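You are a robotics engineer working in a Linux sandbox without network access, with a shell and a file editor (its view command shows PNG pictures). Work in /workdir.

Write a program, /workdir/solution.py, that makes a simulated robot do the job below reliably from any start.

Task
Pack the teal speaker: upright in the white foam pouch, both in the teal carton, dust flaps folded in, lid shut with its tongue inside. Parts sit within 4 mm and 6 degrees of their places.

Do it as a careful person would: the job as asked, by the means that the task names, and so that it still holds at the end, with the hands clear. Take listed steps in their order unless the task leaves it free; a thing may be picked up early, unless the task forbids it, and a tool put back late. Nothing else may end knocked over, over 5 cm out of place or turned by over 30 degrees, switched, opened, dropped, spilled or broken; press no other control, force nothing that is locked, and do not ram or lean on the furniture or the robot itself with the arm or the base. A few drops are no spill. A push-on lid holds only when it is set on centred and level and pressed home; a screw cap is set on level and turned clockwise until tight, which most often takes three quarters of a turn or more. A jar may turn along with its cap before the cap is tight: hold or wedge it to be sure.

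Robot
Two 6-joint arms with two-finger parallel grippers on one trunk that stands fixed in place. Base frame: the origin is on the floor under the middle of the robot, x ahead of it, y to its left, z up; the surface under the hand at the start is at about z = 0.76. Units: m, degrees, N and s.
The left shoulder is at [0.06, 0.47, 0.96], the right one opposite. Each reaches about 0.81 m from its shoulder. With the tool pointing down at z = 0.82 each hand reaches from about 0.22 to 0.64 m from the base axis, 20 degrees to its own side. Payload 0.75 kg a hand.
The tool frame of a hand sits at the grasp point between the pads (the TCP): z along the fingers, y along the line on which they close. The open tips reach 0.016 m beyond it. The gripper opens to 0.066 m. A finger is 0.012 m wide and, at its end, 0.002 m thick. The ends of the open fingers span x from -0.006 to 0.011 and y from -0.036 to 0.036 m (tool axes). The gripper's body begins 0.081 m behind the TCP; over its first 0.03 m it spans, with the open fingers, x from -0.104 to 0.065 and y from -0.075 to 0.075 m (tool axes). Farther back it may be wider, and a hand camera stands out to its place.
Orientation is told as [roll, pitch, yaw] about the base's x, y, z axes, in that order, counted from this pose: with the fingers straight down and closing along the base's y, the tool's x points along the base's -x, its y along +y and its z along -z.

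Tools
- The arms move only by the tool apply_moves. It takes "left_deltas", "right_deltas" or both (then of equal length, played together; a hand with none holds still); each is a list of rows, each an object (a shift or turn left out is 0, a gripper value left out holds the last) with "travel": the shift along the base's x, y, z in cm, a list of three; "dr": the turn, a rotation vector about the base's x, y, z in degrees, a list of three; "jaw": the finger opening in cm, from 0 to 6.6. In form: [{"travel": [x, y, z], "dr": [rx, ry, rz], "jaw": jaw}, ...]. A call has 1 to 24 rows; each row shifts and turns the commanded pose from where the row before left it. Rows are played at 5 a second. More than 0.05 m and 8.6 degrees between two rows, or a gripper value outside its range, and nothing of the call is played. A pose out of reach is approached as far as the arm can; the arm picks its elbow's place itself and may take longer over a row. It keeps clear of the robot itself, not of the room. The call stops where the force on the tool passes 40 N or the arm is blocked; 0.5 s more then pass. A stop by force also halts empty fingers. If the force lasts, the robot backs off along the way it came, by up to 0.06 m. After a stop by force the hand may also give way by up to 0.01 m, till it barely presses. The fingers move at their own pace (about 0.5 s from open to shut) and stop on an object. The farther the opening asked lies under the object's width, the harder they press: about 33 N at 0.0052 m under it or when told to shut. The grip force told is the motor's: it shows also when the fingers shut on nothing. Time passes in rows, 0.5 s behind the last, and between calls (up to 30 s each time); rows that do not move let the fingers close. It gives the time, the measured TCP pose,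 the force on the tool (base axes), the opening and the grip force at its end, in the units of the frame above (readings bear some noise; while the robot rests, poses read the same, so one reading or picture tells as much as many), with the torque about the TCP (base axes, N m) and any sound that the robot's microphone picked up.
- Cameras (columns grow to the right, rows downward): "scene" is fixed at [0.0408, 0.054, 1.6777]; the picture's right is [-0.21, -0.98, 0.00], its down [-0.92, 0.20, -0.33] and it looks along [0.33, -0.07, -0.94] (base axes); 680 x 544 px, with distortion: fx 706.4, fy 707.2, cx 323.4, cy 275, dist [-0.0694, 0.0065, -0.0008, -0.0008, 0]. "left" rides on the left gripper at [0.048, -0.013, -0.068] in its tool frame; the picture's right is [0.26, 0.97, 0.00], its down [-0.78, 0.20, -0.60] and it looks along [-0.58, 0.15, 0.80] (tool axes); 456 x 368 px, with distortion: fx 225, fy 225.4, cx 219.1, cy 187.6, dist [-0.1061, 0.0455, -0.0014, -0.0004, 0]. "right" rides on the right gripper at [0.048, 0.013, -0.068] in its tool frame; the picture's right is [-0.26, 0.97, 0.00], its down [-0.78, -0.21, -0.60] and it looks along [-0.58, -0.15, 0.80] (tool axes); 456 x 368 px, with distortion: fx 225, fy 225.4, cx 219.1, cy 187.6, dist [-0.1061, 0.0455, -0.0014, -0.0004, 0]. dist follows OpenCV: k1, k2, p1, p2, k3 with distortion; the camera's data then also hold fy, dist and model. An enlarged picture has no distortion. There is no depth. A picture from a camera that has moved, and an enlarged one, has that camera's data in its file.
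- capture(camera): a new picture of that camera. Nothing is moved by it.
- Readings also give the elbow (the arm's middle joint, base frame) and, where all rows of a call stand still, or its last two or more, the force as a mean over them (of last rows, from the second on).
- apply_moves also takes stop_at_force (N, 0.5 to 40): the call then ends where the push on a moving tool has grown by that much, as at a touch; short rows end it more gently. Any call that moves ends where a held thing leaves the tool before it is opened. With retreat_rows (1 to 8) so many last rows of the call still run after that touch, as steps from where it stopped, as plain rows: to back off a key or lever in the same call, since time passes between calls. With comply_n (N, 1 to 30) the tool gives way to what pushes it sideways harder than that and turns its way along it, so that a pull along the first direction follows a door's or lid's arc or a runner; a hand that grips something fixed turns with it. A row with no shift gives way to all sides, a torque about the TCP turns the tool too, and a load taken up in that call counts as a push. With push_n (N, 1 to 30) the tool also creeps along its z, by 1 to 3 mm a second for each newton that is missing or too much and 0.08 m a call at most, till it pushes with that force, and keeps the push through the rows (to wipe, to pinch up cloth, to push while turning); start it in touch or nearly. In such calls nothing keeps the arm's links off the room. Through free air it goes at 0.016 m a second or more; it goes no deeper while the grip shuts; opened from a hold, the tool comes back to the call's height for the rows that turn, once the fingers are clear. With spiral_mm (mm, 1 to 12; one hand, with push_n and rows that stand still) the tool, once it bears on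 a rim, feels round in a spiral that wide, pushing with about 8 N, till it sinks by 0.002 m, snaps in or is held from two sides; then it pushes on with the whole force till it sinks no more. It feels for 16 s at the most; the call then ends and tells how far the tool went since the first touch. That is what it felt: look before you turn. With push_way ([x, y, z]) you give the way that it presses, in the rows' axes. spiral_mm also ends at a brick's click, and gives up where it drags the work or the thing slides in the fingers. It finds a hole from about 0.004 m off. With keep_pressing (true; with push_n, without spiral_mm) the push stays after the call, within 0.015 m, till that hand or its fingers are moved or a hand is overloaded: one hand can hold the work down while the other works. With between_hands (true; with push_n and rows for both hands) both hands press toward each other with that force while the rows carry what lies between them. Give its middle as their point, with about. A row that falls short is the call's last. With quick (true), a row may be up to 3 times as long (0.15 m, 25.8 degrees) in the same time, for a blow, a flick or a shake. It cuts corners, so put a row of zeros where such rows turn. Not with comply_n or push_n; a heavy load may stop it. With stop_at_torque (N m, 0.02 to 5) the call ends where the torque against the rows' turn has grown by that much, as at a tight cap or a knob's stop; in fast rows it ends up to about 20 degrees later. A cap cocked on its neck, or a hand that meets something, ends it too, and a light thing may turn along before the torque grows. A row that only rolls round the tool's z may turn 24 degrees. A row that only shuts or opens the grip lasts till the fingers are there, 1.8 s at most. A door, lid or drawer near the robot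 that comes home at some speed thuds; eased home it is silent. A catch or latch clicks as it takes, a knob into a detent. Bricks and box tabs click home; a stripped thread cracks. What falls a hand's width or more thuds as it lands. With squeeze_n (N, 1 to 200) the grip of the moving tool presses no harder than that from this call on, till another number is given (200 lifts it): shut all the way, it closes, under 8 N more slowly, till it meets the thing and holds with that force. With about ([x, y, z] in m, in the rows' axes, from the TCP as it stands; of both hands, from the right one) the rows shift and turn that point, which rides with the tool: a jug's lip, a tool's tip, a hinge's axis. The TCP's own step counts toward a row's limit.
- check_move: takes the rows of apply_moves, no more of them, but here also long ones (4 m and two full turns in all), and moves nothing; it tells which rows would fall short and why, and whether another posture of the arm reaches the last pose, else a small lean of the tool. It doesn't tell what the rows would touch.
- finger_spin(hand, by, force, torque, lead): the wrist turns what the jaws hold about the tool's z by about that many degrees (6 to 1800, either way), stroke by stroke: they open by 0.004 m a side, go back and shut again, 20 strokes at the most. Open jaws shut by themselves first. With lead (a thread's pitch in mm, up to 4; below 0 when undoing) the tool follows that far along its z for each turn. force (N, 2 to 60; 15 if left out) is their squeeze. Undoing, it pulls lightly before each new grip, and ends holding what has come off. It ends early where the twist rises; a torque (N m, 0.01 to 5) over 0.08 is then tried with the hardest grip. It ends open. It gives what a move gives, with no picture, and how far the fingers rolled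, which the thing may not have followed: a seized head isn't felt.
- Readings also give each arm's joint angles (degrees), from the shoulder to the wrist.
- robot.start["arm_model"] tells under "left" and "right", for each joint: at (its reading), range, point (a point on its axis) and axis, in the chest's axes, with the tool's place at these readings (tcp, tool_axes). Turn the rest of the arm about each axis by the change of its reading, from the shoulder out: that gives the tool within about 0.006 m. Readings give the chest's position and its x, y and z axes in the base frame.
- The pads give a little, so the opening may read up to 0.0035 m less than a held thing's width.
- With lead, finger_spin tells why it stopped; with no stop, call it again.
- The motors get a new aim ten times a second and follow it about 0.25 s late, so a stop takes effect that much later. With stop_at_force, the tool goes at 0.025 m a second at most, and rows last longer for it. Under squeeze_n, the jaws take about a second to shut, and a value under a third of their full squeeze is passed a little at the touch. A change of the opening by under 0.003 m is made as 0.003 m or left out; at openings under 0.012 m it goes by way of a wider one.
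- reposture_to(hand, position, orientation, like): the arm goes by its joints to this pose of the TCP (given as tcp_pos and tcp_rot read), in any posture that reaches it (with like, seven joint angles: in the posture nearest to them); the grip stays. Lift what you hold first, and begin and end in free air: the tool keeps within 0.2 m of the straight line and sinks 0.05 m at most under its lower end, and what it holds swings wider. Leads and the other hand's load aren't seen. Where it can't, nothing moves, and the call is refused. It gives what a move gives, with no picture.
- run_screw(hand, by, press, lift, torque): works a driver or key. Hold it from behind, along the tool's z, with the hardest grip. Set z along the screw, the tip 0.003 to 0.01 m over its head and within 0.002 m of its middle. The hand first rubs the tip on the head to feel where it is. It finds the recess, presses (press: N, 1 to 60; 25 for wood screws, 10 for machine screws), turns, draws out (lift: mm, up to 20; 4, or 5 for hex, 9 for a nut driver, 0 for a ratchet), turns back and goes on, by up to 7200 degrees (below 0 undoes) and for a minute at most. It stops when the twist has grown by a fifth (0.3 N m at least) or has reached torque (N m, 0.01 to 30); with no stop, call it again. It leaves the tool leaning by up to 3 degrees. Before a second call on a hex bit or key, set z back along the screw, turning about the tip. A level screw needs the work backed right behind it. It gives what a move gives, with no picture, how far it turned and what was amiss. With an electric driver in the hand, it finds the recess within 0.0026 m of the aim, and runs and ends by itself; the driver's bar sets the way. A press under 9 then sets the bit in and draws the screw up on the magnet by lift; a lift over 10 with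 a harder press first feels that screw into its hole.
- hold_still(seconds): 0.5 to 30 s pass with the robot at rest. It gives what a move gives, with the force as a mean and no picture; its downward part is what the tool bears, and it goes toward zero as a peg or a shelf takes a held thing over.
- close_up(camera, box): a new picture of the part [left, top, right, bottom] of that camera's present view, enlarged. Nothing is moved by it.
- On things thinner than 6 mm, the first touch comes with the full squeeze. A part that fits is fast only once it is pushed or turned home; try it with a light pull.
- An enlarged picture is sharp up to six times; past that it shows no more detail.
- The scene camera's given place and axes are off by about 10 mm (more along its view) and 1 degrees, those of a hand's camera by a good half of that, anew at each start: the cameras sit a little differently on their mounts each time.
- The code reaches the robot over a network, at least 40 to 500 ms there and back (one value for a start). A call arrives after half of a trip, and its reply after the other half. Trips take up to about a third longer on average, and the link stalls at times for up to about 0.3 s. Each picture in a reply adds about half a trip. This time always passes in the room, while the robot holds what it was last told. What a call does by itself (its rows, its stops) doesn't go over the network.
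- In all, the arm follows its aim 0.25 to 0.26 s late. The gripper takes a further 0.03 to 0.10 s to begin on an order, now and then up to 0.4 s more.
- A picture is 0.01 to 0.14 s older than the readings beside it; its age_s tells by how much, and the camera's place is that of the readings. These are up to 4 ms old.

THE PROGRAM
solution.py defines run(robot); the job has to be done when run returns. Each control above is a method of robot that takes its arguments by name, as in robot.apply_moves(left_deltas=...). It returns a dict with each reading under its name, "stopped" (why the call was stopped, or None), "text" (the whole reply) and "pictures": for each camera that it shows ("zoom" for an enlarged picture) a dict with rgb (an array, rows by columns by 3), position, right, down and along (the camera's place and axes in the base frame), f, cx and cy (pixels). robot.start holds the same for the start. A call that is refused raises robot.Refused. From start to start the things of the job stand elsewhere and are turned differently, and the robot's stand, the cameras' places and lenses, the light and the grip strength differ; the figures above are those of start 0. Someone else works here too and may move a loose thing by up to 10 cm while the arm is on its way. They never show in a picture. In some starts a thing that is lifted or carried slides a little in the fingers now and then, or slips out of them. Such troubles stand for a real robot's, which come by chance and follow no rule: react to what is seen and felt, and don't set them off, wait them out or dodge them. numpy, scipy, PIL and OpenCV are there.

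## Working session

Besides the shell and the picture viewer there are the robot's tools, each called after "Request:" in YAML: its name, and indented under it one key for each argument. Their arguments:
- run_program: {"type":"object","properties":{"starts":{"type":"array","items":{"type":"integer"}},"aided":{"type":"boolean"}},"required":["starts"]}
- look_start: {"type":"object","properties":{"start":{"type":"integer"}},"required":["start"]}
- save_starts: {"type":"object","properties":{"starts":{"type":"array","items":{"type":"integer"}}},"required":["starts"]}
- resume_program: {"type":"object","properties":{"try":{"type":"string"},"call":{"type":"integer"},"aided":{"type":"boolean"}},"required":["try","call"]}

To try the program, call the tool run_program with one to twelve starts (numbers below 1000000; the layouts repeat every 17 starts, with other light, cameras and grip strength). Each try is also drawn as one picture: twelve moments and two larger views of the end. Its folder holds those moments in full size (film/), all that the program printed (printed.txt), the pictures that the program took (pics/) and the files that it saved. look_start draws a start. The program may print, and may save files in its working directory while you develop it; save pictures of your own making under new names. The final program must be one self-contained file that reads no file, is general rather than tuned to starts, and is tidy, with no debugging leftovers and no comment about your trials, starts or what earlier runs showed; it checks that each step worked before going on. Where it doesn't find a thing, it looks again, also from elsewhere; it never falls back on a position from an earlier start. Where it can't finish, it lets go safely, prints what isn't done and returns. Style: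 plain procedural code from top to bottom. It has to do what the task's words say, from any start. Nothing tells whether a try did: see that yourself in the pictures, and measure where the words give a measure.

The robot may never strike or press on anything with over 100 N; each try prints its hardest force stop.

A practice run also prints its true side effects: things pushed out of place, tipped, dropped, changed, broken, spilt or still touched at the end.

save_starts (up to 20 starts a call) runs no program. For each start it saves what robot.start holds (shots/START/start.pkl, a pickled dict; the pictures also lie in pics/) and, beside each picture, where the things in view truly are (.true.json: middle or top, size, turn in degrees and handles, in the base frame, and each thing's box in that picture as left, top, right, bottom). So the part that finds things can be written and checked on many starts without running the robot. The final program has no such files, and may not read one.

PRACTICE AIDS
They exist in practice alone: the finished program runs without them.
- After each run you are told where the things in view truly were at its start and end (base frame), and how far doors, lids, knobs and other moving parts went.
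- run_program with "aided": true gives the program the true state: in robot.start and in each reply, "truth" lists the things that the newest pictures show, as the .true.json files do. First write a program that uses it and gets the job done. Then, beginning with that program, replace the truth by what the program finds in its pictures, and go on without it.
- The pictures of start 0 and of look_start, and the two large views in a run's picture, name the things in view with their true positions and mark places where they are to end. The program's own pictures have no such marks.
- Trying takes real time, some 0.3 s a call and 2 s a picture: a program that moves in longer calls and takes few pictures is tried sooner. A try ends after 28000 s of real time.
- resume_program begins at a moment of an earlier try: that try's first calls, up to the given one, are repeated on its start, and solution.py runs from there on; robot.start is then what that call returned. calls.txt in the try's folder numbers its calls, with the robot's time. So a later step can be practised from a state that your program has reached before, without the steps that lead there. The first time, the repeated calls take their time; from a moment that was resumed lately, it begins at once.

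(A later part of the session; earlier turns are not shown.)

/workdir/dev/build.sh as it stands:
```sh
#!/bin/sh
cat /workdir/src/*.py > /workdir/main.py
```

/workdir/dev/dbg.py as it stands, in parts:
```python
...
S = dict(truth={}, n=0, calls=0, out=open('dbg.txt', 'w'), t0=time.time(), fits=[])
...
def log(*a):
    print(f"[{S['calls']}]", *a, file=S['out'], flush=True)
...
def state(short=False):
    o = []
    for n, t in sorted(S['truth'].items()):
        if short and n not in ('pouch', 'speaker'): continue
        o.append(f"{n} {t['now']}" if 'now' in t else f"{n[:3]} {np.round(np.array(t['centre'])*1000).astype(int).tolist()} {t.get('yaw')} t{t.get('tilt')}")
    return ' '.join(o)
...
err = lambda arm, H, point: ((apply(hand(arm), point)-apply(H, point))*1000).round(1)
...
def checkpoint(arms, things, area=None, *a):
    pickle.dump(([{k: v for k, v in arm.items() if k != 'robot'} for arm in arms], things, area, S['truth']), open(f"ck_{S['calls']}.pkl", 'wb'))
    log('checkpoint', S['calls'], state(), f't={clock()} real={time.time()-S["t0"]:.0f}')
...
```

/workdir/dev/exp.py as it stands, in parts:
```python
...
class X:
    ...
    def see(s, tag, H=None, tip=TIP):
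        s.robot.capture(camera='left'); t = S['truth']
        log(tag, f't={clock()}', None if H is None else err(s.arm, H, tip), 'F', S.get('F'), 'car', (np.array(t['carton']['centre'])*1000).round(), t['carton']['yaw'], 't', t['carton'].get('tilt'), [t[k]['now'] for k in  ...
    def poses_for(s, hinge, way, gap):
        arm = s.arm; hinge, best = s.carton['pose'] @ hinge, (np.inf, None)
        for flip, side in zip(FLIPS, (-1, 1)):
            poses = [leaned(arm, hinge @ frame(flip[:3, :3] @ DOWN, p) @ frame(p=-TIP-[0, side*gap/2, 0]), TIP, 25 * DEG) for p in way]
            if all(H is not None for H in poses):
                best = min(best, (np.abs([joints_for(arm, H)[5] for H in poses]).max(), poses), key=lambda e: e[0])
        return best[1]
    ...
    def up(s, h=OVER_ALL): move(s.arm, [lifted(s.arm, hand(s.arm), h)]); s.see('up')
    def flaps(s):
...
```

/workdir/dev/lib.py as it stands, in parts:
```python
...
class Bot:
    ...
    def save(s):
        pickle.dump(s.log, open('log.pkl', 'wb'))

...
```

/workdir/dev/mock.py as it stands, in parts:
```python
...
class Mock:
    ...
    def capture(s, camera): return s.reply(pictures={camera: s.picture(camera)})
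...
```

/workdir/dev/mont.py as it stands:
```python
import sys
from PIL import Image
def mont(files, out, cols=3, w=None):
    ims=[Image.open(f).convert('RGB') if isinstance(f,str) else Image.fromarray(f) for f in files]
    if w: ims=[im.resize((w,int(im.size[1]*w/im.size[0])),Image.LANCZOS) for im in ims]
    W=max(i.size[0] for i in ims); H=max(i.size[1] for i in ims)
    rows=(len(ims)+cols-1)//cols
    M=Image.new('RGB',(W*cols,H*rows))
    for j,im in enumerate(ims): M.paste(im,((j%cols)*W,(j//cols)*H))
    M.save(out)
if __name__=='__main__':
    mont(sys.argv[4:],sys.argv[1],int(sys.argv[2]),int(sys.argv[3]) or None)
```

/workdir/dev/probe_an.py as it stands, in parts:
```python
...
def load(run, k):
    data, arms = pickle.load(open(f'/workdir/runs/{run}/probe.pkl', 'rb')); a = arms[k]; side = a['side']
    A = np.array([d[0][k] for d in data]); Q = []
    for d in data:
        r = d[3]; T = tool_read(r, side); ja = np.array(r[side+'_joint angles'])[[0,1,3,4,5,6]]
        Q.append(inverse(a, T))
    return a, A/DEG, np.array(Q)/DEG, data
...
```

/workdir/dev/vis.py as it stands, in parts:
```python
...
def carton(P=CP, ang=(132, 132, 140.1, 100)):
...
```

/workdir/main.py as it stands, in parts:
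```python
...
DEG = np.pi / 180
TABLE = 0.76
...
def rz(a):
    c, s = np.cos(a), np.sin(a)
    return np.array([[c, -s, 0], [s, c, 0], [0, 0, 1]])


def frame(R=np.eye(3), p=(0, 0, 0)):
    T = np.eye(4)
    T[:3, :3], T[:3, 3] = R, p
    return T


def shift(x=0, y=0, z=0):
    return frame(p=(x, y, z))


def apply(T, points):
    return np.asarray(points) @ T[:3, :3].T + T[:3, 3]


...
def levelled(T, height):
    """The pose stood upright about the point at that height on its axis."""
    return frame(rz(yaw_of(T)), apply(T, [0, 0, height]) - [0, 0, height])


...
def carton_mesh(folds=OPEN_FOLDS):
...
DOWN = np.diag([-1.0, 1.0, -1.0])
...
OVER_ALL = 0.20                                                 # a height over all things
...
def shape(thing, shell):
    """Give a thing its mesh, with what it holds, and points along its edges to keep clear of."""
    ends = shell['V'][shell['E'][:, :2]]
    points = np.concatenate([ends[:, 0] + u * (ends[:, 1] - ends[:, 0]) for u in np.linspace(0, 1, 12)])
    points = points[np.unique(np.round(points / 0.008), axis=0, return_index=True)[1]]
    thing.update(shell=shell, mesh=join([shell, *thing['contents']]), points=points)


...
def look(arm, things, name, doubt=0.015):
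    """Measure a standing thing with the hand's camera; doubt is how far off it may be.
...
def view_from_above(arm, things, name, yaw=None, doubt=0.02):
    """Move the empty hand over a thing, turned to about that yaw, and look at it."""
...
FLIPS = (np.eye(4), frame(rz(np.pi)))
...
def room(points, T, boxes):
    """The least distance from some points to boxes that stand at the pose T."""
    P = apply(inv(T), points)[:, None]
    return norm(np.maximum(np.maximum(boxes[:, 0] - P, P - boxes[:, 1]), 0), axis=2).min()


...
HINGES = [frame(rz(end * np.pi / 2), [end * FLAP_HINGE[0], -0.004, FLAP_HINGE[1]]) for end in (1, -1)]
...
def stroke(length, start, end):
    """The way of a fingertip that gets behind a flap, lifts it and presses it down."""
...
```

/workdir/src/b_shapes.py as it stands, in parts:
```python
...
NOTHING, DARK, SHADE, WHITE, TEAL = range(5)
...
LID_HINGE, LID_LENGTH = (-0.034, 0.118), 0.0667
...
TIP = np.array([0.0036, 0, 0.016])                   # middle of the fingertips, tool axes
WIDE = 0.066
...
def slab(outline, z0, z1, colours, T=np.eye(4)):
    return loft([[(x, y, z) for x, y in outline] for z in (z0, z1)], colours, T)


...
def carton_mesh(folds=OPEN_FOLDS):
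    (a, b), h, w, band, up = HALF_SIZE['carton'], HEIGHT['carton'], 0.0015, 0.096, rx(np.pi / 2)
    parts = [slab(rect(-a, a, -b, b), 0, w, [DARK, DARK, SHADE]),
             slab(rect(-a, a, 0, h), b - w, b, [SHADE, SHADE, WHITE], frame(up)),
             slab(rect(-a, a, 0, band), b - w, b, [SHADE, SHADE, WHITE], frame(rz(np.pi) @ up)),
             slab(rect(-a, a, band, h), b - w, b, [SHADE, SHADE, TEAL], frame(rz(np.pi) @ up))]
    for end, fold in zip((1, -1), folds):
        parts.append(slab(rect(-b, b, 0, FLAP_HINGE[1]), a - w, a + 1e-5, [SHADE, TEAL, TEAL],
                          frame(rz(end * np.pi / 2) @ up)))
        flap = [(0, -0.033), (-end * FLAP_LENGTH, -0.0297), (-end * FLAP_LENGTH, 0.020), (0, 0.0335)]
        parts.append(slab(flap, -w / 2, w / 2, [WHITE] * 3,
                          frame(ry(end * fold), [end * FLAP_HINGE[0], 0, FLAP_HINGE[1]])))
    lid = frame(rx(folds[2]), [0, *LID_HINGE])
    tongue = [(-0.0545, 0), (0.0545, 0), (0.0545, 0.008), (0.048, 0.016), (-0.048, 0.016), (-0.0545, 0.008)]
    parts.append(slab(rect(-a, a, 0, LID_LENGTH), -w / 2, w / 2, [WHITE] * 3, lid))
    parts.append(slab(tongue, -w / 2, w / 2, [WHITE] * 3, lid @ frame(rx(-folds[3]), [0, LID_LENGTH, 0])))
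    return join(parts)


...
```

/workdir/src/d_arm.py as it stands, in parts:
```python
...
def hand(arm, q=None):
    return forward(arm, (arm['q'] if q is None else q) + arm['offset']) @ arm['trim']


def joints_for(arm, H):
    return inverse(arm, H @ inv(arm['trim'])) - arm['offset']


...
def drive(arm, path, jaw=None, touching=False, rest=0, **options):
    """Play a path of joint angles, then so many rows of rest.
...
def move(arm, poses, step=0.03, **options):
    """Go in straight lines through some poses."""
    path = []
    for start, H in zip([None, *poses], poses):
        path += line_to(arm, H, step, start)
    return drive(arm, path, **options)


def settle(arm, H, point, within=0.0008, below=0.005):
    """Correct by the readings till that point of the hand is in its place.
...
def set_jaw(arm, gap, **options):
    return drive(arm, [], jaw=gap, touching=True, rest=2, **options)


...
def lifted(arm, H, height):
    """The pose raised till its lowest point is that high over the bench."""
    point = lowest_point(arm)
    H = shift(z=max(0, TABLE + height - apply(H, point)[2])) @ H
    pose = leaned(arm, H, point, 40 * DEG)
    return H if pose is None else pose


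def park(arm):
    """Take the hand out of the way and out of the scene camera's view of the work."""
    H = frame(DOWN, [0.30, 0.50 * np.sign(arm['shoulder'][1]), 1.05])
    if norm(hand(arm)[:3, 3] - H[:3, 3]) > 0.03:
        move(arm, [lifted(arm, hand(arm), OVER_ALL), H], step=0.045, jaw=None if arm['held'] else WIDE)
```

```bash
cd /workdir; cut -c1-200 runs/015_start5/dbg.txt
```

```text
[159]   settle [-2.7  1.4 -1.6] [-1.1 -1.6 -1.7] [-0.7  0.4 -1.9] turn [-0.2  0.5  0.3]
[160]   ! apply_moves None heard: thud
[162]   settle [ 0.1 -2.3  0.5] [-0.9  1.2  0.4] turn [-0.2  0.2  0.2]
[163]   ! apply_moves None heard: thud
[165] up t=315.4 None F None car [358. 148. 819.] 25.0 t 0 [42.5, 42.2, 152.4, 100.4]
[168]   settle [ 1.9 -0.4 -0. ] [-0.2  1.1 -1.7] [ 0.1  0.5 -1.6] turn [ 0.3  0.4 -0.1]
[169]   ! apply_moves None heard: thud, thud
[170] down t=322.2 [-0.7  0.4  3.1] F None car [358. 148. 819.] 25.0 t 0 [-0.0, -0.0, 152.4, 100.4]
[173] after 5 t=330.6 None F None car [358. 148. 819.] 25.0 t 0 [35.0, 35.0, 152.5, 100.5]
[174]   ! apply_moves None heard: thud, thud
[175] down t=333.3 [0.1 0.9 3.1] F None car [358. 148. 819.] 25.0 t 0 [-0.0, -0.0, 152.6, 100.5]
[178] after 15 t=351.7 None F None car [358. 148. 819.] 25.0 t 0 [34.5, 34.5, 152.8, 100.5]
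[179]   ! apply_moves None heard: thud, thud
[180] down t=354.4 [ 0.2 -0.4  3.4] F None car [358. 148. 819.] 25.0 t 0 [-0.0, -0.0, 152.9, 100.5]
[183] after 30 t=387.8 None F None car [358. 148. 819.] 25.0 t 0 [34.4, 34.4, 153.4, 100.5]
[184]   ! apply_moves None heard: thud, thud
[185] down t=390.6 [ 0.3 -0.2  3.3] F None car [359. 147. 819.] 25.0 t 0 [-0.0, -0.0, 153.4, 100.5]
[188] after 30 t=424.0 None F None car [359. 147. 819.] 25.0 t 0 [34.4, 34.4, 154.0, 100.6]
[190] later t=435.5 None F None car [359. 147. 819.] 25.0 t 0 [34.4, 34.4, 154.0, 100.6]
[190] checkpoint 190 car [359, 147, 819] 25.0 t0 f+ 34.4 f- 34.4 lid 154.0 pou [356, 146, 809] 23.0 t0 spe [354, 147, 816] 21.0 t0 tongue 100.6 t=435.5 real=523
```

```bash
cd /workdir
cat >> dev/exp.py <<'EOF'
def slanted(p, az, lean, gap_side=0):
    return frame(rz(az+np.pi) @ ry(-lean) @ DOWN, p) @ frame(p=-TIP)
def arc(r, a): return np.array([0, LID_HINGE[0]+r*np.cos(a)-0.005*np.sin(a), LID_HINGE[1]+r*np.sin(a)+0.005*np.cos(a)])
EOF
cat > solution.py <<'EOF'
import sys; sys.path.insert(0, '/workdir/dev')
from exp import *
def run(robot):
    x = X(robot); L, R = x.arms; carton = x.carton
    carton['folds'][2] = 152*DEG; shape(carton, carton_mesh(carton['folds']))
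    CL = carton['pose']; park(L); view_from_above(R, x.things, 'carton', doubt=0.03); CR = carton['pose']; carton['pose'] = CL
    park(R); x.flaps()
    poses = x.poses_for(HINGES[2], stroke(LID_LENGTH+0.004, 150*DEG, 84*DEG), WIDE)
    move(L, [lifted(L, poses[0], OVER_ALL), poses[0]], jaw=WIDE); x.see('behind', poses[0])
    drive(L, [joints_for(L, H) for H in poses[1:]], touching=True); x.up()
    hold = lambda z, y=0.013: CL @ slanted([0, y, 0.118+z], np.pi/2, 42*DEG)
    move(L, [hold(0.05, 0.03)], jaw=0.062); move(L, [hold(0.03)], step=0.015); settle(L, hold(0.03), TIP, within=0.002)
    move(L, [hold(0.002)], step=0.012, touching=True); x.see('hold', hold(0.002))
    checkpoint(x.arms, x.things); pickle.dump((CL, CR), open('poses.pkl', 'wb'))
    push = lambda a, r=0.052: CR @ slanted(arc(r, a*DEG), -115*DEG, 55*DEG)
    move(R, [shift(z=0.05) @ push(125), push(125)], jaw=0.0); settle(R, push(125), TIP, within=0.002); x.see('pusher')
    def go(a, b):
        r = drive(R, [joints_for(R, push(u)) for u in np.linspace(a, b, int(abs(a-b)/4)+2)[1:]], touching=True); S['F'] = r['right_force']
        x.see(f'push {b} {err(R, push(b), TIP)}')
    go(125, 80); at = 80
    for a in (70, 60, 50):
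        go(at, a); move(L, [hold(0.025, 0.025)], step=0.012); x.see('released'); go(a, a-6); at = a-6
        if a > 50: move(L, [hold(0.002)], step=0.012, touching=True)
    move(L, [hold(0.06, 0.08)], step=0.02)
    for a in (30, 20, 12, 6, 0, -4): go(at, a); at = a
    move(R, [shift(z=0.05) @ hand(R)]); x.see('end'); robot.capture(camera='right')
    checkpoint(x.arms, x.things)
EOF
python3 - <<'EOF'
import sys, os; sys.path.insert(0,'/workdir/dev'); os.chdir('/tmp')
from exp import *
arms, things, area, truth = pickle.load(open('/workdir/runs/012_start5/ck_156.pkl','rb'))
L,R=arms; C=things['carton']['pose']
def pts(H): return apply(H, np.concatenate([np.array(list(itertools.product(*[np.linspace(a,b,6) for a,b in zip(*box)]))) for box in HAND_BOXES]))
h=C@slanted([0,0.013,0.12],np.pi/2,42*DEG); print(joints_for(L,h)/DEG)
for a in (125,80,50,0):
    p=C@slanted(arc(0.052,a*DEG),-115*DEG,55*DEG); print(a, joints_for(R,p)/DEG, room(pts(p),h,HAND_BOXES), pts(p)[:,2].min()-TABLE)
EOF
```

```text
[-39.79   4.26 130.5  -67.31  15.99  85.51]
125 [ 50.31  35.    80.71  65.76  34.11 -86.48] 0.05916628429158035 0.12859896190133346
80 [ 54.18  37.31  73.94  58.96  33.05 -76.43] 0.027202049437425543 0.1409491818250307
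50 [ 56.61  40.63  69.71  56.71  31.62 -72.73] 0.0008363035706747774 0.13191918687068072
0 [ 58.65  46.3   66.8   59.75  28.55 -75.37] 0.0 0.09387093778006117
```

```bash
cd /workdir; sed -i 's/np.pi\/2, 42\*DEG)/78*DEG, 48*DEG)/; s/-115\*DEG, 55\*DEG/-108*DEG, 62*DEG/' solution.py
python3 - <<'EOF'
import sys, os; sys.path.insert(0,'/workdir/dev'); os.chdir('/tmp')
from exp import *
arms, things, area, truth = pickle.load(open('/workdir/runs/012_start5/ck_156.pkl','rb'))
L,R=arms; C=things['carton']['pose']
def pts(H): return apply(H, np.concatenate([np.array(list(itertools.product(*[np.linspace(a,b,6) for a,b in zip(*box)]))) for box in HAND_BOXES]))
h=C@slanted([0,0.013,0.12],78*DEG,48*DEG); print(joints_for(L,h)/DEG, pts(h)[:,2].min()-TABLE)
for a in (125,80,50,0):
    p=C@slanted(arc(0.052,a*DEG),-108*DEG,62*DEG); print(a, joints_for(R,p)/DEG, room(pts(p),h,HAND_BOXES), pts(p)[:,2].min()-TABLE)
EOF
```

```text
[-33.     7.29 130.49 -81.94  29.35 113.68] 0.10355560895185645
125 [  47.31   37.99   80.     78.68   42.5  -103.14] 0.07292653511345482 0.11632687284531018
80 [ 51.24  39.82  73.96  74.85  40.04 -95.72] 0.04207494483025957 0.1286770927690074
50 [ 53.73  42.93  69.98  74.07  38.08 -93.43] 0.015819897610102374 0.11964709781465743
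0 [ 55.83  48.7   66.79  77.61  35.58 -96.79] 0.0 0.08159884872403789
```

Request:
resume_program:
  try: "012_start5"
  call: 156
  aided: true

```text
start 5: the program ran to its end; ended at 402 s after 63 calls; force stops 0; side effects: none; picture: runs/016_start5/film.png
truly, at the start (base frame, m): teal carton middle [0.398, 0.143, 0.819], turned 32.0 degrees; white foam pouch middle [0.481, -0.149, 0.805], turned -92.0 degrees; teal speaker middle [0.348, -0.042, 0.808], turned 95.0 degrees; left teal dust flap middle [0.456, 0.177, 0.889], turned to 132.0 degrees (shut 0.0, open 90.0); right teal dust flap middle [0.342, 0.106, 0.889], turned to 132.0 degrees (shut 0.0, open 90.0); tongue of the teal carton middle [0.44, 0.076, 0.926], turned to 100.0 degrees (shut 90.0, open 0.0); teal carton lid middle [0.429, 0.093, 0.899], turned to 140.1 degrees (shut 0.0, open 90.0); power key middle [0.612, -0.064, 0.846], slid to -0.0 (shut 0.0, open 0.002); volume knob middle [0.613, -0.037, 0.85], turned to 60.0 degrees (shut 0.0, open 120.0); volume knob middle [0.615, -0.157, 0.85], turned to 60.0 degrees (shut 0.0, open 120.0); volume knob middle [0.604, 0.083, 0.85], turned to 60.0 degrees (shut 0.0, open 120.0); carrying strap middle [0.605, -0.106, 0.809], turned to -0.0 degrees (shut 0.0, open 180.0); power key middle [0.617, -0.184, 0.846], slid to -0.0 (shut 0.0, open 0.002); portable speaker middle [0.61, -0.061, 0.802], turned -96.0 degrees; right dust flap middle [0.671, 0.268, 0.894], turned to 90.0 degrees (shut 0.0, open 90.0); power key middle [0.607, 0.056, 0.846], slid to -0.0 (shut 0.0, open 0.002)
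truly, at the end (base frame, m): teal carton middle [0.358, 0.149, 0.819], turned 25.0 degrees; white foam pouch middle [0.355, 0.148, 0.809], turned 23.0 degrees; teal speaker middle [0.353, 0.148, 0.816], turned 21.0 degrees; tongue of the teal carton middle [0.345, 0.176, 0.915], turned to 20.3 degrees (shut 90.0, open 0.0); teal carton lid middle [0.36, 0.143, 0.896], turned to 31.9 degrees (shut 0.0, open 90.0); right teal dust flap middle [0.323, 0.131, 0.878], turned to 5.5 degrees (shut 0.0, open 90.0); left teal dust flap middle [0.393, 0.163, 0.878], turned to 5.5 degrees (shut 0.0, open 90.0); volume knob middle [0.604, 0.083, 0.85], turned to 60.0 degrees (shut 0.0, open 120.0); power key middle [0.607, 0.056, 0.846], slid to -0.0 (shut 0.0, open 0.002); portable speaker middle [0.605, 0.059, 0.802], turned -86.0 degrees; carrying strap middle [0.608, 0.014, 0.809], turned to -0.0 degrees (shut 0.0, open 180.0); left dust flap middle [0.673, 0.156, 0.894], turned to 90.0 degrees (shut 0.0, open 90.0); volume knob middle [0.613, -0.037, 0.85], turned to 60.0 degrees (shut 0.0, open 120.0); right dust flap middle [0.671, 0.268, 0.894], turned to 90.0 degrees (shut 0.0, open 90.0); speaker carton middle [0.671, 0.212, 0.819], turned 91.0 degrees; power key middle [0.612, -0.064, 0.846], slid to -0.0 (shut 0.0, open 0.002)
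truly, parts that move: left teal dust flap turns from 0 (shut) to 90 (open) degrees: 132 at the start, -0 to 133.1 on the way, 5.5 at the end; right teal dust flap turns from 0 (shut) to 90 (open) degrees: 132 at the start, -0 to 133 on the way, 5.5 at the end; tongue of the teal carton turns from 90 (shut) to 0 (open) degrees: 100 at the start, -0 to 110 on the way, 20.3 at the end; teal carton lid turns from 0 (shut) to 90 (open) degrees: 140.1 at the start, -0 to 152.4 on the way, 31.9 at the end; power key slides from 0 (shut) to 2 (open) mm: -0 at the start, -0 to -0 on the way, -0 at the end; volume knob turns from 0 (shut) to 120 (open) degrees: 60 at the start, 60 to 60 on the way, 60 at the end; volume knob turns from 0 (shut) to 120 (open) degrees: 60 at the start, 60 to 60 on the way, 60 at the end; volume knob turns from 0 (shut) to 120 (open) degrees: 60 at the start, 60 to 60 on the way, 60 at the end
```

```bash
cd /workdir; cut -c1-220 runs/016_start5/dbg.txt
```

```text
[159] look r carton fit 0 q0.71 change [9.7 0.9 0.8 1.3] tilt [ 0.3 -0. ] vs truth [-2.2  0.8 -0.6]
[162]   settle [-8.8 -0.2 -9.7] [-0.   0.7 -0.3] turn [ 0.1  0.3 -0. ]
[163]   ! apply_moves None heard: thud
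[164]   settle [-0.3 -1.   1.3] turn [-0.1 -0.3  0.1]
[165]   ! apply_moves None heard: thud
[167] up t=324.9 None F None car [358. 148. 819.] 25.0 t 0 [42.2, 41.8, 152.4, 100.4]
[169] behind t=330.2 [-0.9  2.8 -3.1] F None car [358. 148. 819.] 25.0 t 0 [42.2, 41.8, 152.4, 100.4]
[172] up t=336.7 None F None car [358. 148. 819.] 25.0 t 0 [42.4, 42.0, 100.9, 100.4]
[175]   settle [-1.8  0.2 -3.5] turn [ 0.5  0.6 -0.1]
[176]   ! apply_moves None heard: thud
[177] hold t=348.1 [1.2 0.7 0.9] F None car [358. 148. 819.] 25.0 t 0 [-0.0, 1.1, 101.1, 100.5]
[177] checkpoint 177 car [358, 148, 819] 25.0 t0 f+ -0.0 f- 1.1 lid 101.1 pou [355, 147, 809] 23.0 t0 spe [353, 148, 816] 21.0 t0 tongue 100.5 t=348.1 real=172
[180]   settle [ -5.7  -2.5 -13.4] [-0.8 -1.8 -2.2] turn [-0.3  0.7 -0.1]
[181] pusher t=356.9 None F None car [358. 148. 819.] 25.0 t 0 [-0.0, 0.8, 101.6, 100.5]
[183] push 80 [-0.1  0.2 -1.2] t=360.8 None F [-6.1, -9.4, 0.3] car [358. 148. 819.] 25.0 t 0 [-0.0, 0.7, 80.2, 100.5]
[185] push 70 [ 0.3  0.6 -1.8] t=362.9 None F [-6.2, -9.9, 0.5] car [358. 148. 819.] 25.0 t 0 [-0.0, 0.7, 70.5, 100.5]
[187] released t=365.4 None F [-6.2, -9.9, 0.5] car [358. 148. 819.] 25.0 t 0 [21.8, 21.8, 70.3, 100.5]
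[189] push 64 [ 4.4 -0.7 -1.6] t=367.4 None F [-6.4, -9.7, 1.2] car [357. 149. 819.] 25.0 t 1 [21.7, 21.7, 70.2, 100.5]
[190]   ! apply_moves None heard: thud
[192] push 60 [ 1.5  1.  -2. ] t=371.3 None F [-6.0, -8.3, 1.4] car [357. 148. 819.] 25.0 t 0 [-0.0, 0.7, 60.6, 100.5]
[194] released t=373.7 None F [-6.0, -8.3, 1.4] car [357. 148. 819.] 25.0 t 0 [13.9, 13.9, 60.4, 100.5]
[196] push 54 [ 1.   0.2 -1.1] t=375.6 None F [-5.6, -8.5, 1.6] car [357. 148. 819.] 25.0 t 0 [11.3, 11.3, 54.6, 100.5]
[197]   ! apply_moves None heard: thud
[199] push 50 [ 4.5 -1.3  1.6] t=379.4 None F [-7.2, -13.3, 3.6] car [358. 148. 819.] 25.0 t 0 [-0.0, 0.4, 55.5, 110.0]
[200]   ! apply_moves None heard: thud
[201] released t=381.9 None F [-7.2, -13.3, 3.6] car [358. 148. 819.] 25.0 t 0 [10.2, 10.2, 51.5, 29.3]
[203] push 44 [ 3.3 -0.8 -0.8] t=383.8 None F [-6.2, -11.8, 2.3] car [358. 148. 819.] 25.0 t 0 [8.6, 8.6, 46.1, -0.0]
[206] push 30 [ 0.3 -0.3 -2. ] t=388.2 None F [-7.3, -9.9, 2.1] car [358. 149. 819.] 25.0 t 0 [4.6, 4.6, 26.9, 22.4]
[208] push 20 [ 0.3 -0.7 -1.5] t=390.3 None F [-4.2, -6.4, 2.7] car [358. 149. 819.] 25.0 t 0 [3.1, 3.1, 17.0, 22.6]
[210] push 12 [-0.4 -0.2 -1.9] t=392.4 None F [-6.0, -10.4, 2.5] car [358. 149. 819.] 25.0 t 0 [1.8, 1.8, 8.1, 22.7]
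[212] push 6 [ 0.7 -0.1 -1.5] t=394.3 None F [-4.4, -7.4, 1.2] car [358. 149. 819.] 25.0 t 0 [1.0, 1.0, 2.4, 22.8]
[213]   ! apply_moves None heard: thud
[214] push 0 [-0.5  1.1  1.8] t=396.2 None F [-3.3, -6.1, 4.1] car [358. 149. 819.] 25.0 t 0 [0.6, 0.6, -0.0, 0.4]
[216] push -4 [0.1 2.3 5.4] t=398.1 None F [-3.3, -6.6, 5.5] car [358. 149. 819.] 25.0 t 0 [0.6, 0.6, -0.0, 0.4]
[218] end t=400.3 None F [-3.3, -6.6, 5.5] car [358. 149. 819.] 25.0 t 0 [5.5, 5.5, 31.9, 20.3]
[218] checkpoint 218 car [358, 149, 819] 25.0 t0 f+ 5.5 f- 5.5 lid 31.9 pou [355, 148, 809] 23.0 t0 spe [353, 148, 816] 21.0 t0 tongue 20.3 t=400.3 real=368
```

```bash
cd /workdir
ls runs/016_start5/pics/*.png | tail -24 | xargs -n1 basename | tr '\n' ' '; ls runs/016_start5/film
```

```text
193_zoom.png 203_left.png 205_left.png 208_left.png 214_left.png 218_left.png 220_left.png 223_left.png 225_left.png 227_left.png 230_left.png 232_left.png 234_left.png 237_left.png 240_left.png 242_left.png 245_left.png 247_left.png 249_left.png 251_left.png 253_left.png 255_left.png 257_left.png 258_right.png 00_290s.png
01_308s.png
02_308s.png
03_325s.png
04_325s.png
05_343s.png
06_343s.png
07_361s.png
08_361s.png
09_382s.png
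10_382s.png
11_402s.png
```

```bash
cd /workdir/runs/016_start5; python3 - <<'EOF'
from PIL import Image
for n in ('08_361s','09_382s','11_402s'):
    im=Image.open(f'film/{n}.png'); w,h=im.size; print(w,h)
    im.crop((int(w*.1),int(h*.1),int(w*.75),int(h*.75))).resize((650,520),Image.LANCZOS).save(f'/tmp/{n}.png')
EOF
python3 ../../dev/mont.py /tmp/m.png 3 520 /tmp/08_361s.png /tmp/09_382s.png /tmp/11_402s.png pics/203_left.png pics/214_left.png pics/218_left.png pics/240_left.png pics/257_left.png pics/258_right.png
```

```text
640 400
640 400
640 400
```

View /tmp/m.png

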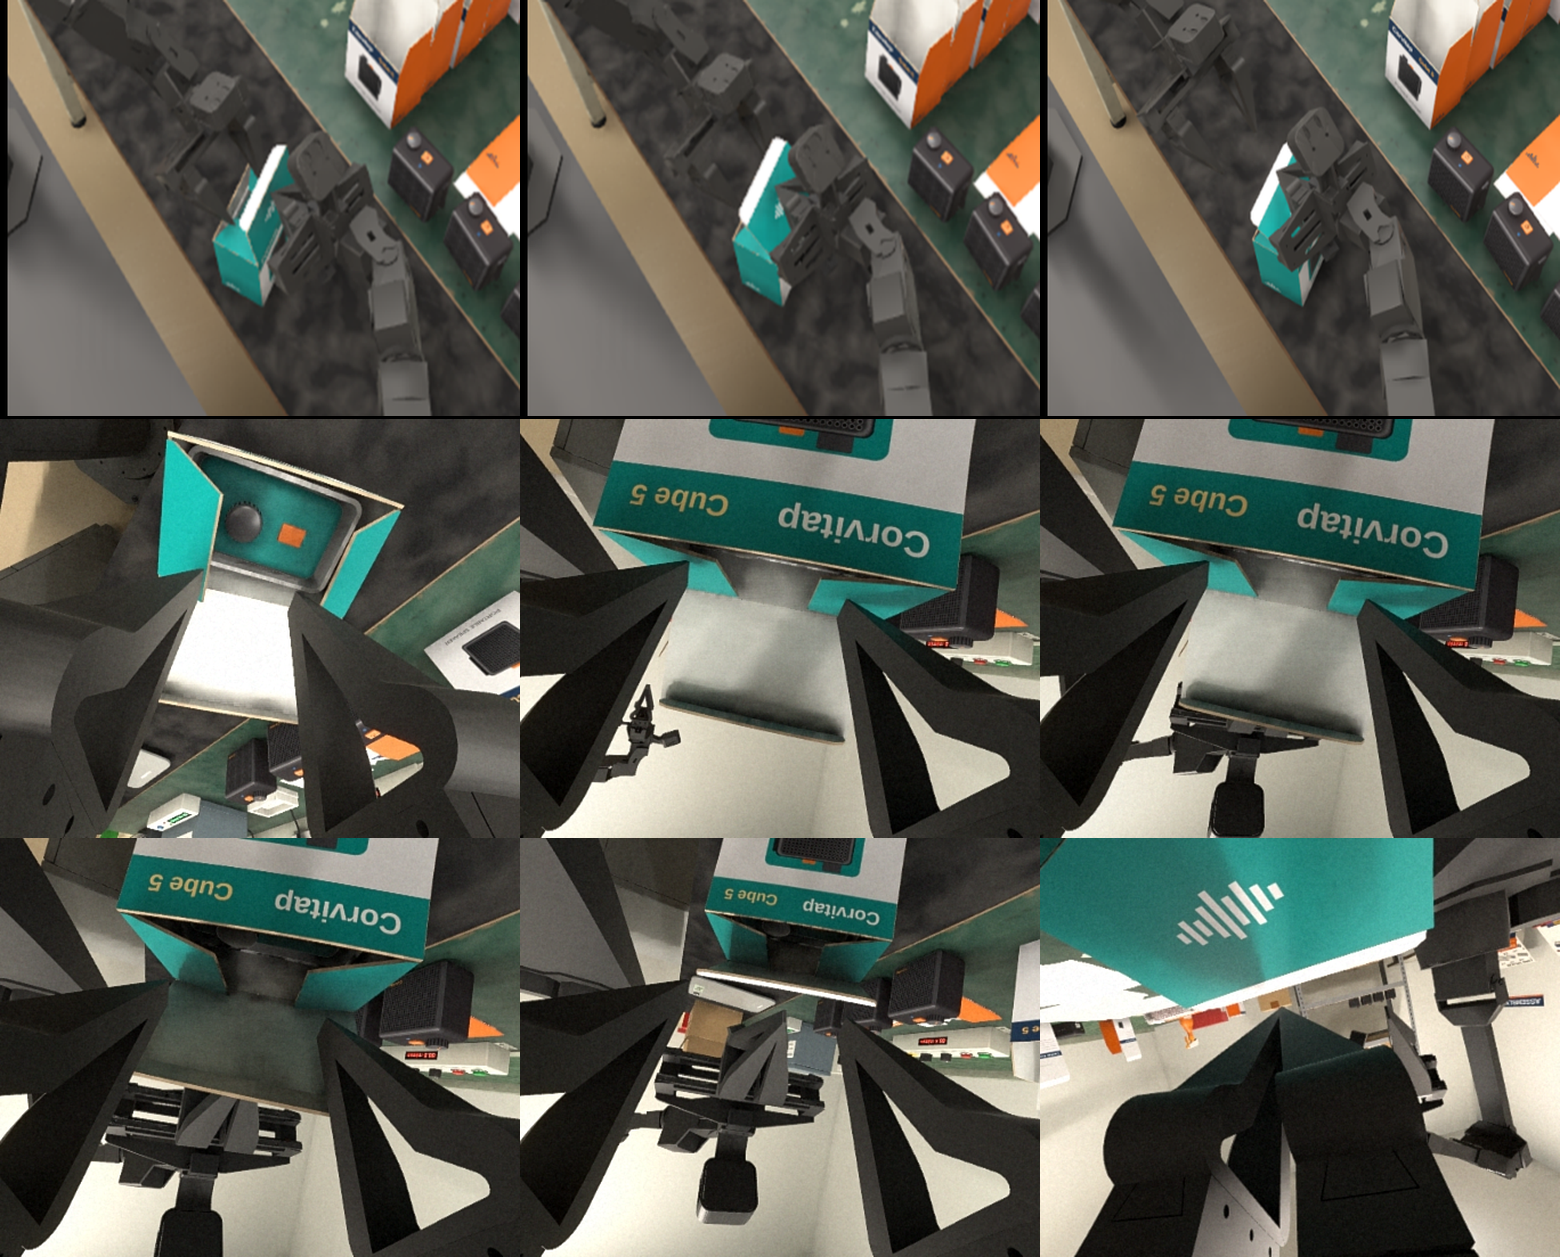

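```bash
cd /workdir; python3 - <<'EOF'
p='/workdir/src/b_shapes.py'; s=open(p).read()
s=s.replace("parts.append(slab(flap, -w / 2, w / 2, [WHITE] * 3,","parts.append(slab(flap, -w / 2, w / 2, [WHITE, WHITE, TEAL],")
s=s.replace("LID_LENGTH), -w / 2, w / 2, [WHITE] * 3, lid))","LID_LENGTH), -w / 2, w / 2, [WHITE, WHITE, TEAL], lid))")
open(p,'w').write(s)
EOF
sh dev/build.sh
cat > solution.py <<'EOF'
import sys; sys.path.insert(0, '/workdir/dev')
from exp import *
def run(robot):
    x = X(robot); L, R = x.arms; carton = x.carton; robot = x.robot
    carton['folds'][2] = 152*DEG; shape(carton, carton_mesh(carton['folds']))
    view_from_above(L, x.things, 'carton')
    place = frame(rz(0), [0.36, 0.06, TABLE])
    grip = min((frame(f[:3, :3] @ DOWN, [0, 0.03425, 0.103]) @ frame(p=-TIP) for f in FLIPS), key=lambda g: abs(joints_for(L, carton['pose'] @ g)[5]))
    over = lambda z: shift(z=z) @ carton['pose'] @ grip
    move(L, [over(0.025)], jaw=0.026); settle(L, over(0.025), TIP); move(L, [over(0)], step=0.012); settle(L, over(0), TIP, within=0.0015)
    set_jaw(L, 0, squeeze_n=20); x.see('pinched')
    move(L, [over(0.012)], step=0.008); x.see('lifted'); log(state())
    move(L, [shift(z=0.012) @ place @ grip], step=0.012); x.see('carried'); log(state())
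    move(L, [shift(z=-0.001) @ place @ grip], step=0.008, touching=True); x.see('down')
    carton['pose'] = levelled(hand(L) @ inv(grip), 0); carton['touches'] += 1
    set_jaw(L, 0.02); move(L, [shift(z=0.04) @ hand(L)], step=0.015, squeeze_n=200)
    view_from_above(L, x.things, 'carton'); log(state()); CL = carton['pose']
    x.flaps()
    poses = x.poses_for(HINGES[2], stroke(LID_LENGTH+0.004, 150*DEG, 84*DEG), WIDE)
    move(L, [lifted(L, poses[0], OVER_ALL), poses[0]], jaw=WIDE)
    drive(L, [joints_for(L, H) for H in poses[1:]], touching=True); x.up()
    carton['folds'] = np.array([42, 42, 101, 100])*DEG; shape(carton, carton_mesh(carton['folds']))
    hold = lambda z, y=0.015: CL @ slanted([0, y, 0.1205+z], 90*DEG, 60*DEG)
    move(L, [hold(0.06, 0.10)], jaw=0.062)
    try: look(L, x.things, 'carton'); CL = carton['pose']
    except Trouble: pass
    CR = CL; push = lambda a, r=0.052: CR @ slanted(arc(r, a*DEG), -90*DEG, 60*DEG)
    move(R, [shift(y=-0.07, z=0.02) @ push(115)])
    try: look(R, x.things, 'carton'); CR = carton['pose']
    except Trouble: pass
    checkpoint(x.arms, x.things); pickle.dump((CL, CR), open('poses.pkl', 'wb'))
    move(L, [hold(0.03)], step=0.015); settle(L, hold(0.03), TIP, within=0.002)
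    move(L, [hold(0)], step=0.012, touching=True); x.see('hold', hold(0))
    move(R, [push(115)], jaw=0.0); settle(R, push(115), TIP, within=0.002)
    def go(a, b):
        r = drive(R, [joints_for(R, push(u)) for u in np.linspace(a, b, int(abs(a-b)/4)+2)[1:]], touching=True); S['F'] = r['right_force']
        x.see(f'push {b} {err(R, push(b), TIP)}')
    go(115, 60); go(60, 52); go(52, 46)
    move(L, [hold(0.012, 0.05), hold(0.02, 0.09)], step=0.015); x.see('released'); at = 46
    for a in (20, 13, 9, 5, 0, -4, -8): go(at, a); at = a
    move(R, [shift(z=0.05) @ hand(R)]); x.see('end'); robot.capture(camera='right')
    checkpoint(x.arms, x.things)
EOF
```

```text
(no output)
```

Request:
resume_program:
  try: "012_start5"
  call: 156
  aided: true

```text
start 5: the program ran to its end; ended at 404 s after 67 calls; force stops 0; side effects: none; picture: runs/017_start5/film.png
truly, at the start (base frame, m): teal carton middle [0.398, 0.143, 0.819], turned 32.0 degrees; white foam pouch middle [0.481, -0.149, 0.805], turned -92.0 degrees; teal speaker middle [0.348, -0.042, 0.808], turned 95.0 degrees; left teal dust flap middle [0.456, 0.177, 0.889], turned to 132.0 degrees (shut 0.0, open 90.0); right teal dust flap middle [0.342, 0.106, 0.889], turned to 132.0 degrees (shut 0.0, open 90.0); tongue of the teal carton middle [0.44, 0.076, 0.926], turned to 100.0 degrees (shut 90.0, open 0.0); teal carton lid middle [0.429, 0.093, 0.899], turned to 140.1 degrees (shut 0.0, open 90.0); power key middle [0.612, -0.064, 0.846], slid to -0.0 (shut 0.0, open 0.002); volume knob middle [0.613, -0.037, 0.85], turned to 60.0 degrees (shut 0.0, open 120.0); volume knob middle [0.615, -0.157, 0.85], turned to 60.0 degrees (shut 0.0, open 120.0); volume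 knob middle [0.604, 0.083, 0.85], turned to 60.0 degrees (shut 0.0, open 120.0); carrying strap middle [0.605, -0.106, 0.809], turned to -0.0 degrees (shut 0.0, open 180.0); power key middle [0.617, -0.184, 0.846], slid to -0.0 (shut 0.0, open 0.002); portable speaker middle [0.61, -0.061, 0.802], turned -96.0 degrees; right dust flap middle [0.671, 0.268, 0.894], turned to 90.0 degrees (shut 0.0, open 90.0); power key middle [0.607, 0.056, 0.846], slid to -0.0 (shut 0.0, open 0.002)
truly, at the end (base frame, m): teal carton middle [0.374, 0.064, 0.819], turned 1.0 degrees; tongue of the teal carton middle [0.373, 0.09, 0.905], turned to 100.5 degrees (shut 90.0, open 0.0); teal carton lid middle [0.374, 0.058, 0.895], turned to 31.0 degrees (shut 0.0, open 90.0); right teal dust flap middle [0.335, 0.062, 0.878], turned to 5.3 degrees (shut 0.0, open 90.0); left teal dust flap middle [0.412, 0.063, 0.878], turned to 5.3 degrees (shut 0.0, open 90.0); volume knob middle [0.604, 0.083, 0.85], turned to 60.0 degrees (shut 0.0, open 120.0); power key middle [0.607, 0.056, 0.846], slid to -0.0 (shut 0.0, open 0.002); portable speaker middle [0.605, 0.059, 0.802], turned -86.0 degrees; carrying strap middle [0.608, 0.014, 0.809], turned to -0.0 degrees (shut 0.0, open 180.0); volume knob middle [0.613, -0.037, 0.85], turned to 60.0 degrees (shut 0.0, open 120.0); power key middle [0.612, -0.064, 0.846], slid to -0.0 (shut 0.0, open 0.002); left dust flap middle [0.673, 0.156, 0.894], turned to 90.0 degrees (shut 0.0, open 90.0); portable speaker middle [0.61, -0.061, 0.802], turned -96.0 degrees; right dust flap middle [0.671, 0.268, 0.894], turned to 90.0 degrees (shut 0.0, open 90.0); speaker carton middle [0.671, 0.212, 0.819], turned 91.0 degrees; carrying strap middle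 [0.605, -0.106, 0.809], turned to -0.0 degrees (shut 0.0, open 180.0)
truly, parts that move: left teal dust flap turns from 0 (shut) to 90 (open) degrees: 132 at the start, -0 to 133.2 on the way, 5.3 at the end; right teal dust flap turns from 0 (shut) to 90 (open) degrees: 132 at the start, -0 to 133.1 on the way, 5.3 at the end; tongue of the teal carton turns from 90 (shut) to 0 (open) degrees: 100 at the start, 100 to 100.5 on the way, 100.5 at the end; teal carton lid turns from 0 (shut) to 90 (open) degrees: 140.1 at the start, -0 to 152.8 on the way, 31 at the end; power key slides from 0 (shut) to 2 (open) mm: -0 at the start, -0 to -0 on the way, -0 at the end; volume knob turns from 0 (shut) to 120 (open) degrees: 60 at the start, 60 to 60 on the way, 60 at the end; volume knob turns from 0 (shut) to 120 (open) degrees: 60 at the start, 60 to 60 on the way, 60 at the end; volume knob turns from 0 (shut) to 120 (open) degrees: 60 at the start, 60 to 60 on the way, 60 at the end
```

```bash
cd /workdir; cut -c1-220 runs/017_start5/dbg.txt
```

```text
[158] look l carton fit 0 q0.67 change [-0.9 -0.4  1.6  0.5] tilt [ 0.  -0.2] vs truth [-11.3  -4.7   0.1]
[160]   settle [-1.3  2.  -0.2] [-0.1  0.  -1.1] turn [0.4 0.2 0.1]
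[161]   settle [-1.1  0.7 -0.3] turn [ 0.2 -0.3  0.1]
[162]   jaw 0 {'squeeze_n': 20} 0.0006 23.1
[163] pinched t=300.7 None F None car [358. 148. 819.] 25.0 t 0 [133.1, 133.0, 152.3, 100.4]
[165] lifted t=303.0 None F None car [358. 149. 829.] 25.0 t 2 [133.1, 133.0, 152.3, 100.4]
[165] car [358, 149, 829] 25.0 t2 f+ 133.1 f- 133.0 lid 152.3 pou [355, 148, 820] 23.0 t2 spe [354, 148, 827] 22.0 t2 tongue 100.4
[167] carried t=306.5 None F None car [372.  66. 825.] 1.0 t 2 [133.2, 133.0, 152.4, 100.4]
[167] car [372, 66, 825] 1.0 t2 f+ 133.2 f- 133.0 lid 152.4 pou [369, 67, 816] -2.0 t2 spe [368, 67, 823] -3.0 t2 tongue 100.4
[169] down t=308.5 None F None car [374.  64. 820.] 1.0 t 1 [133.2, 133.0, 152.5, 100.4]
[170]   jaw 0.02 {} 0.0204 0.1
[173] look l carton fit 1 q0.69 change [ 1.3 -0.8  0.3  0.5] tilt [-0.2 -0.4] vs truth [-12.1  -5.5   0.6]
[173] car [374, 64, 819] 1.0 t0 f+ 133.1 f- 133.1 lid 152.6 pou [371, 65, 809] -2.0 t0 spe [370, 65, 816] -3.0 t0 tongue 100.4
[175]   settle [-0.5  2.3 -3.8] [-0.7 -1.6 -4.8] turn [0.2 0.2 0.3]
[176]   ! apply_moves None heard: thud
[178]   settle [-0.3  1.2  3.8] [-0.8  1.5  0.3] turn [0.1 0.  0.3]
[179]   ! apply_moves None heard: thud
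[181] up t=338.3 None F None car [374.  64. 819.] 1.0 t 0 [42.7, 42.3, 152.8, 100.5]
[185] up t=349.8 None F None car [374.  64. 819.] 1.0 t 0 [42.9, 42.6, 99.3, 100.5]
[189] look l carton fit 3 q0.71 change [ 0.6  9.7 -0.1  0.3] tilt [ 0.  -0.9] vs truth [-11.6   4.2   0.5]
[192] FAIL look the carton is not where it was seen before fit 5 0.48812664907651715
[192] checkpoint 192 car [374, 64, 819] 1.0 t0 f+ 42.9 f- 42.6 lid 99.3 pou [371, 64, 809] -2.0 t0 spe [370, 65, 816] -3.0 t0 tongue 100.5 t=363.7 real=192
[194]   settle [-2.7  1.7 -5. ] [ 0.5 -0.2  1.4] turn [-0.3 -0.1 -0.2]
[195]   ! apply_moves None heard: thud
[196] hold t=371.2 [-0.2  0.9  0.4] F None car [374.  64. 819.] 1.0 t 0 [1.5, -0.0, 101.9, 100.5]
[198]   settle [-2.2 -0.8 -5. ] [ 0.1  0.1 -3.8] turn [-0.1  0.2  0.5]
[200] push 60 [ 0.4  0.6 -2.5] t=378.6 None F [-6.2, -7.6, -0.2] car [374.  64. 819.] 1.0 t 0 [1.8, -0.0, 57.4, 100.5]
[202] push 52 [ 1.1 -0.4 -1.9] t=380.7 None F [-5.8, -7.1, 0.9] car [374.  64. 819.] 1.0 t 0 [1.9, -0.0, 50.1, 100.5]
[204] push 46 [ 0.7 -0.6 -1.6] t=382.7 None F [-4.5, -5.3, 1.8] car [374.  64. 819.] 1.0 t 0 [2.0, -0.0, 44.1, 100.5]
[206] released t=386.1 None F [-4.5, -5.3, 1.8] car [374.  64. 819.] 1.0 t 0 [8.0, 8.0, 43.8, 100.5]
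[208] push 20 [ 0.4 -1.2 -2.4] t=389.0 None F [-4.9, -7.2, 2.1] car [374.  64. 819.] 1.0 t 0 [3.0, 3.0, 16.4, 100.5]
[210] push 13 [-0.  -0.9 -1.9] t=390.9 None F [-4.6, -7.3, 1.9] car [374.  64. 819.] 1.0 t 0 [2.0, 2.0, 9.8, 100.5]
[212] push 9 [ 0.5 -0.7 -1.7] t=392.8 None F [-4.1, -6.7, 3.1] car [374.  64. 819.] 1.0 t 0 [1.5, 1.5, 6.2, 100.5]
[214] push 5 [ 0.1 -0.9 -2.7] t=394.7 None F [-5.0, -6.9, 2.0] car [374.  64. 819.] 1.0 t 0 [0.8, 0.8, 1.4, 100.5]
[215]   ! apply_moves None heard: thud
[216] push 0 [0.8 0.  0.7] t=396.6 None F [-4.5, -6.0, 3.9] car [374.  64. 819.] 1.0 t 0 [0.6, 0.6, -0.0, 100.5]
[218] push -4 [1.  1.7 4.2] t=398.6 None F [-2.1, -4.1, 5.9] car [374.  64. 819.] 1.0 t 0 [0.6, 0.6, -0.0, 100.5]
[220] push -8 [0.6 2.3 7.7] t=400.4 None F [1.0, 1.5, 6.7] car [374.  64. 819.] 1.0 t 0 [0.6, 0.6, -0.0, 100.5]
[222] end t=402.6 None F [1.0, 1.5, 6.7] car [374.  64. 819.] 1.0 t 0 [5.3, 5.3, 31.0, 100.5]
[223] checkpoint 223 car [374, 64, 819] 1.0 t0 f+ 5.3 f- 5.3 lid 31.0 pou [371, 65, 809] -2.0 t0 spe [370, 65, 816] -3.0 t0 tongue 100.5 t=402.6 real=345
```

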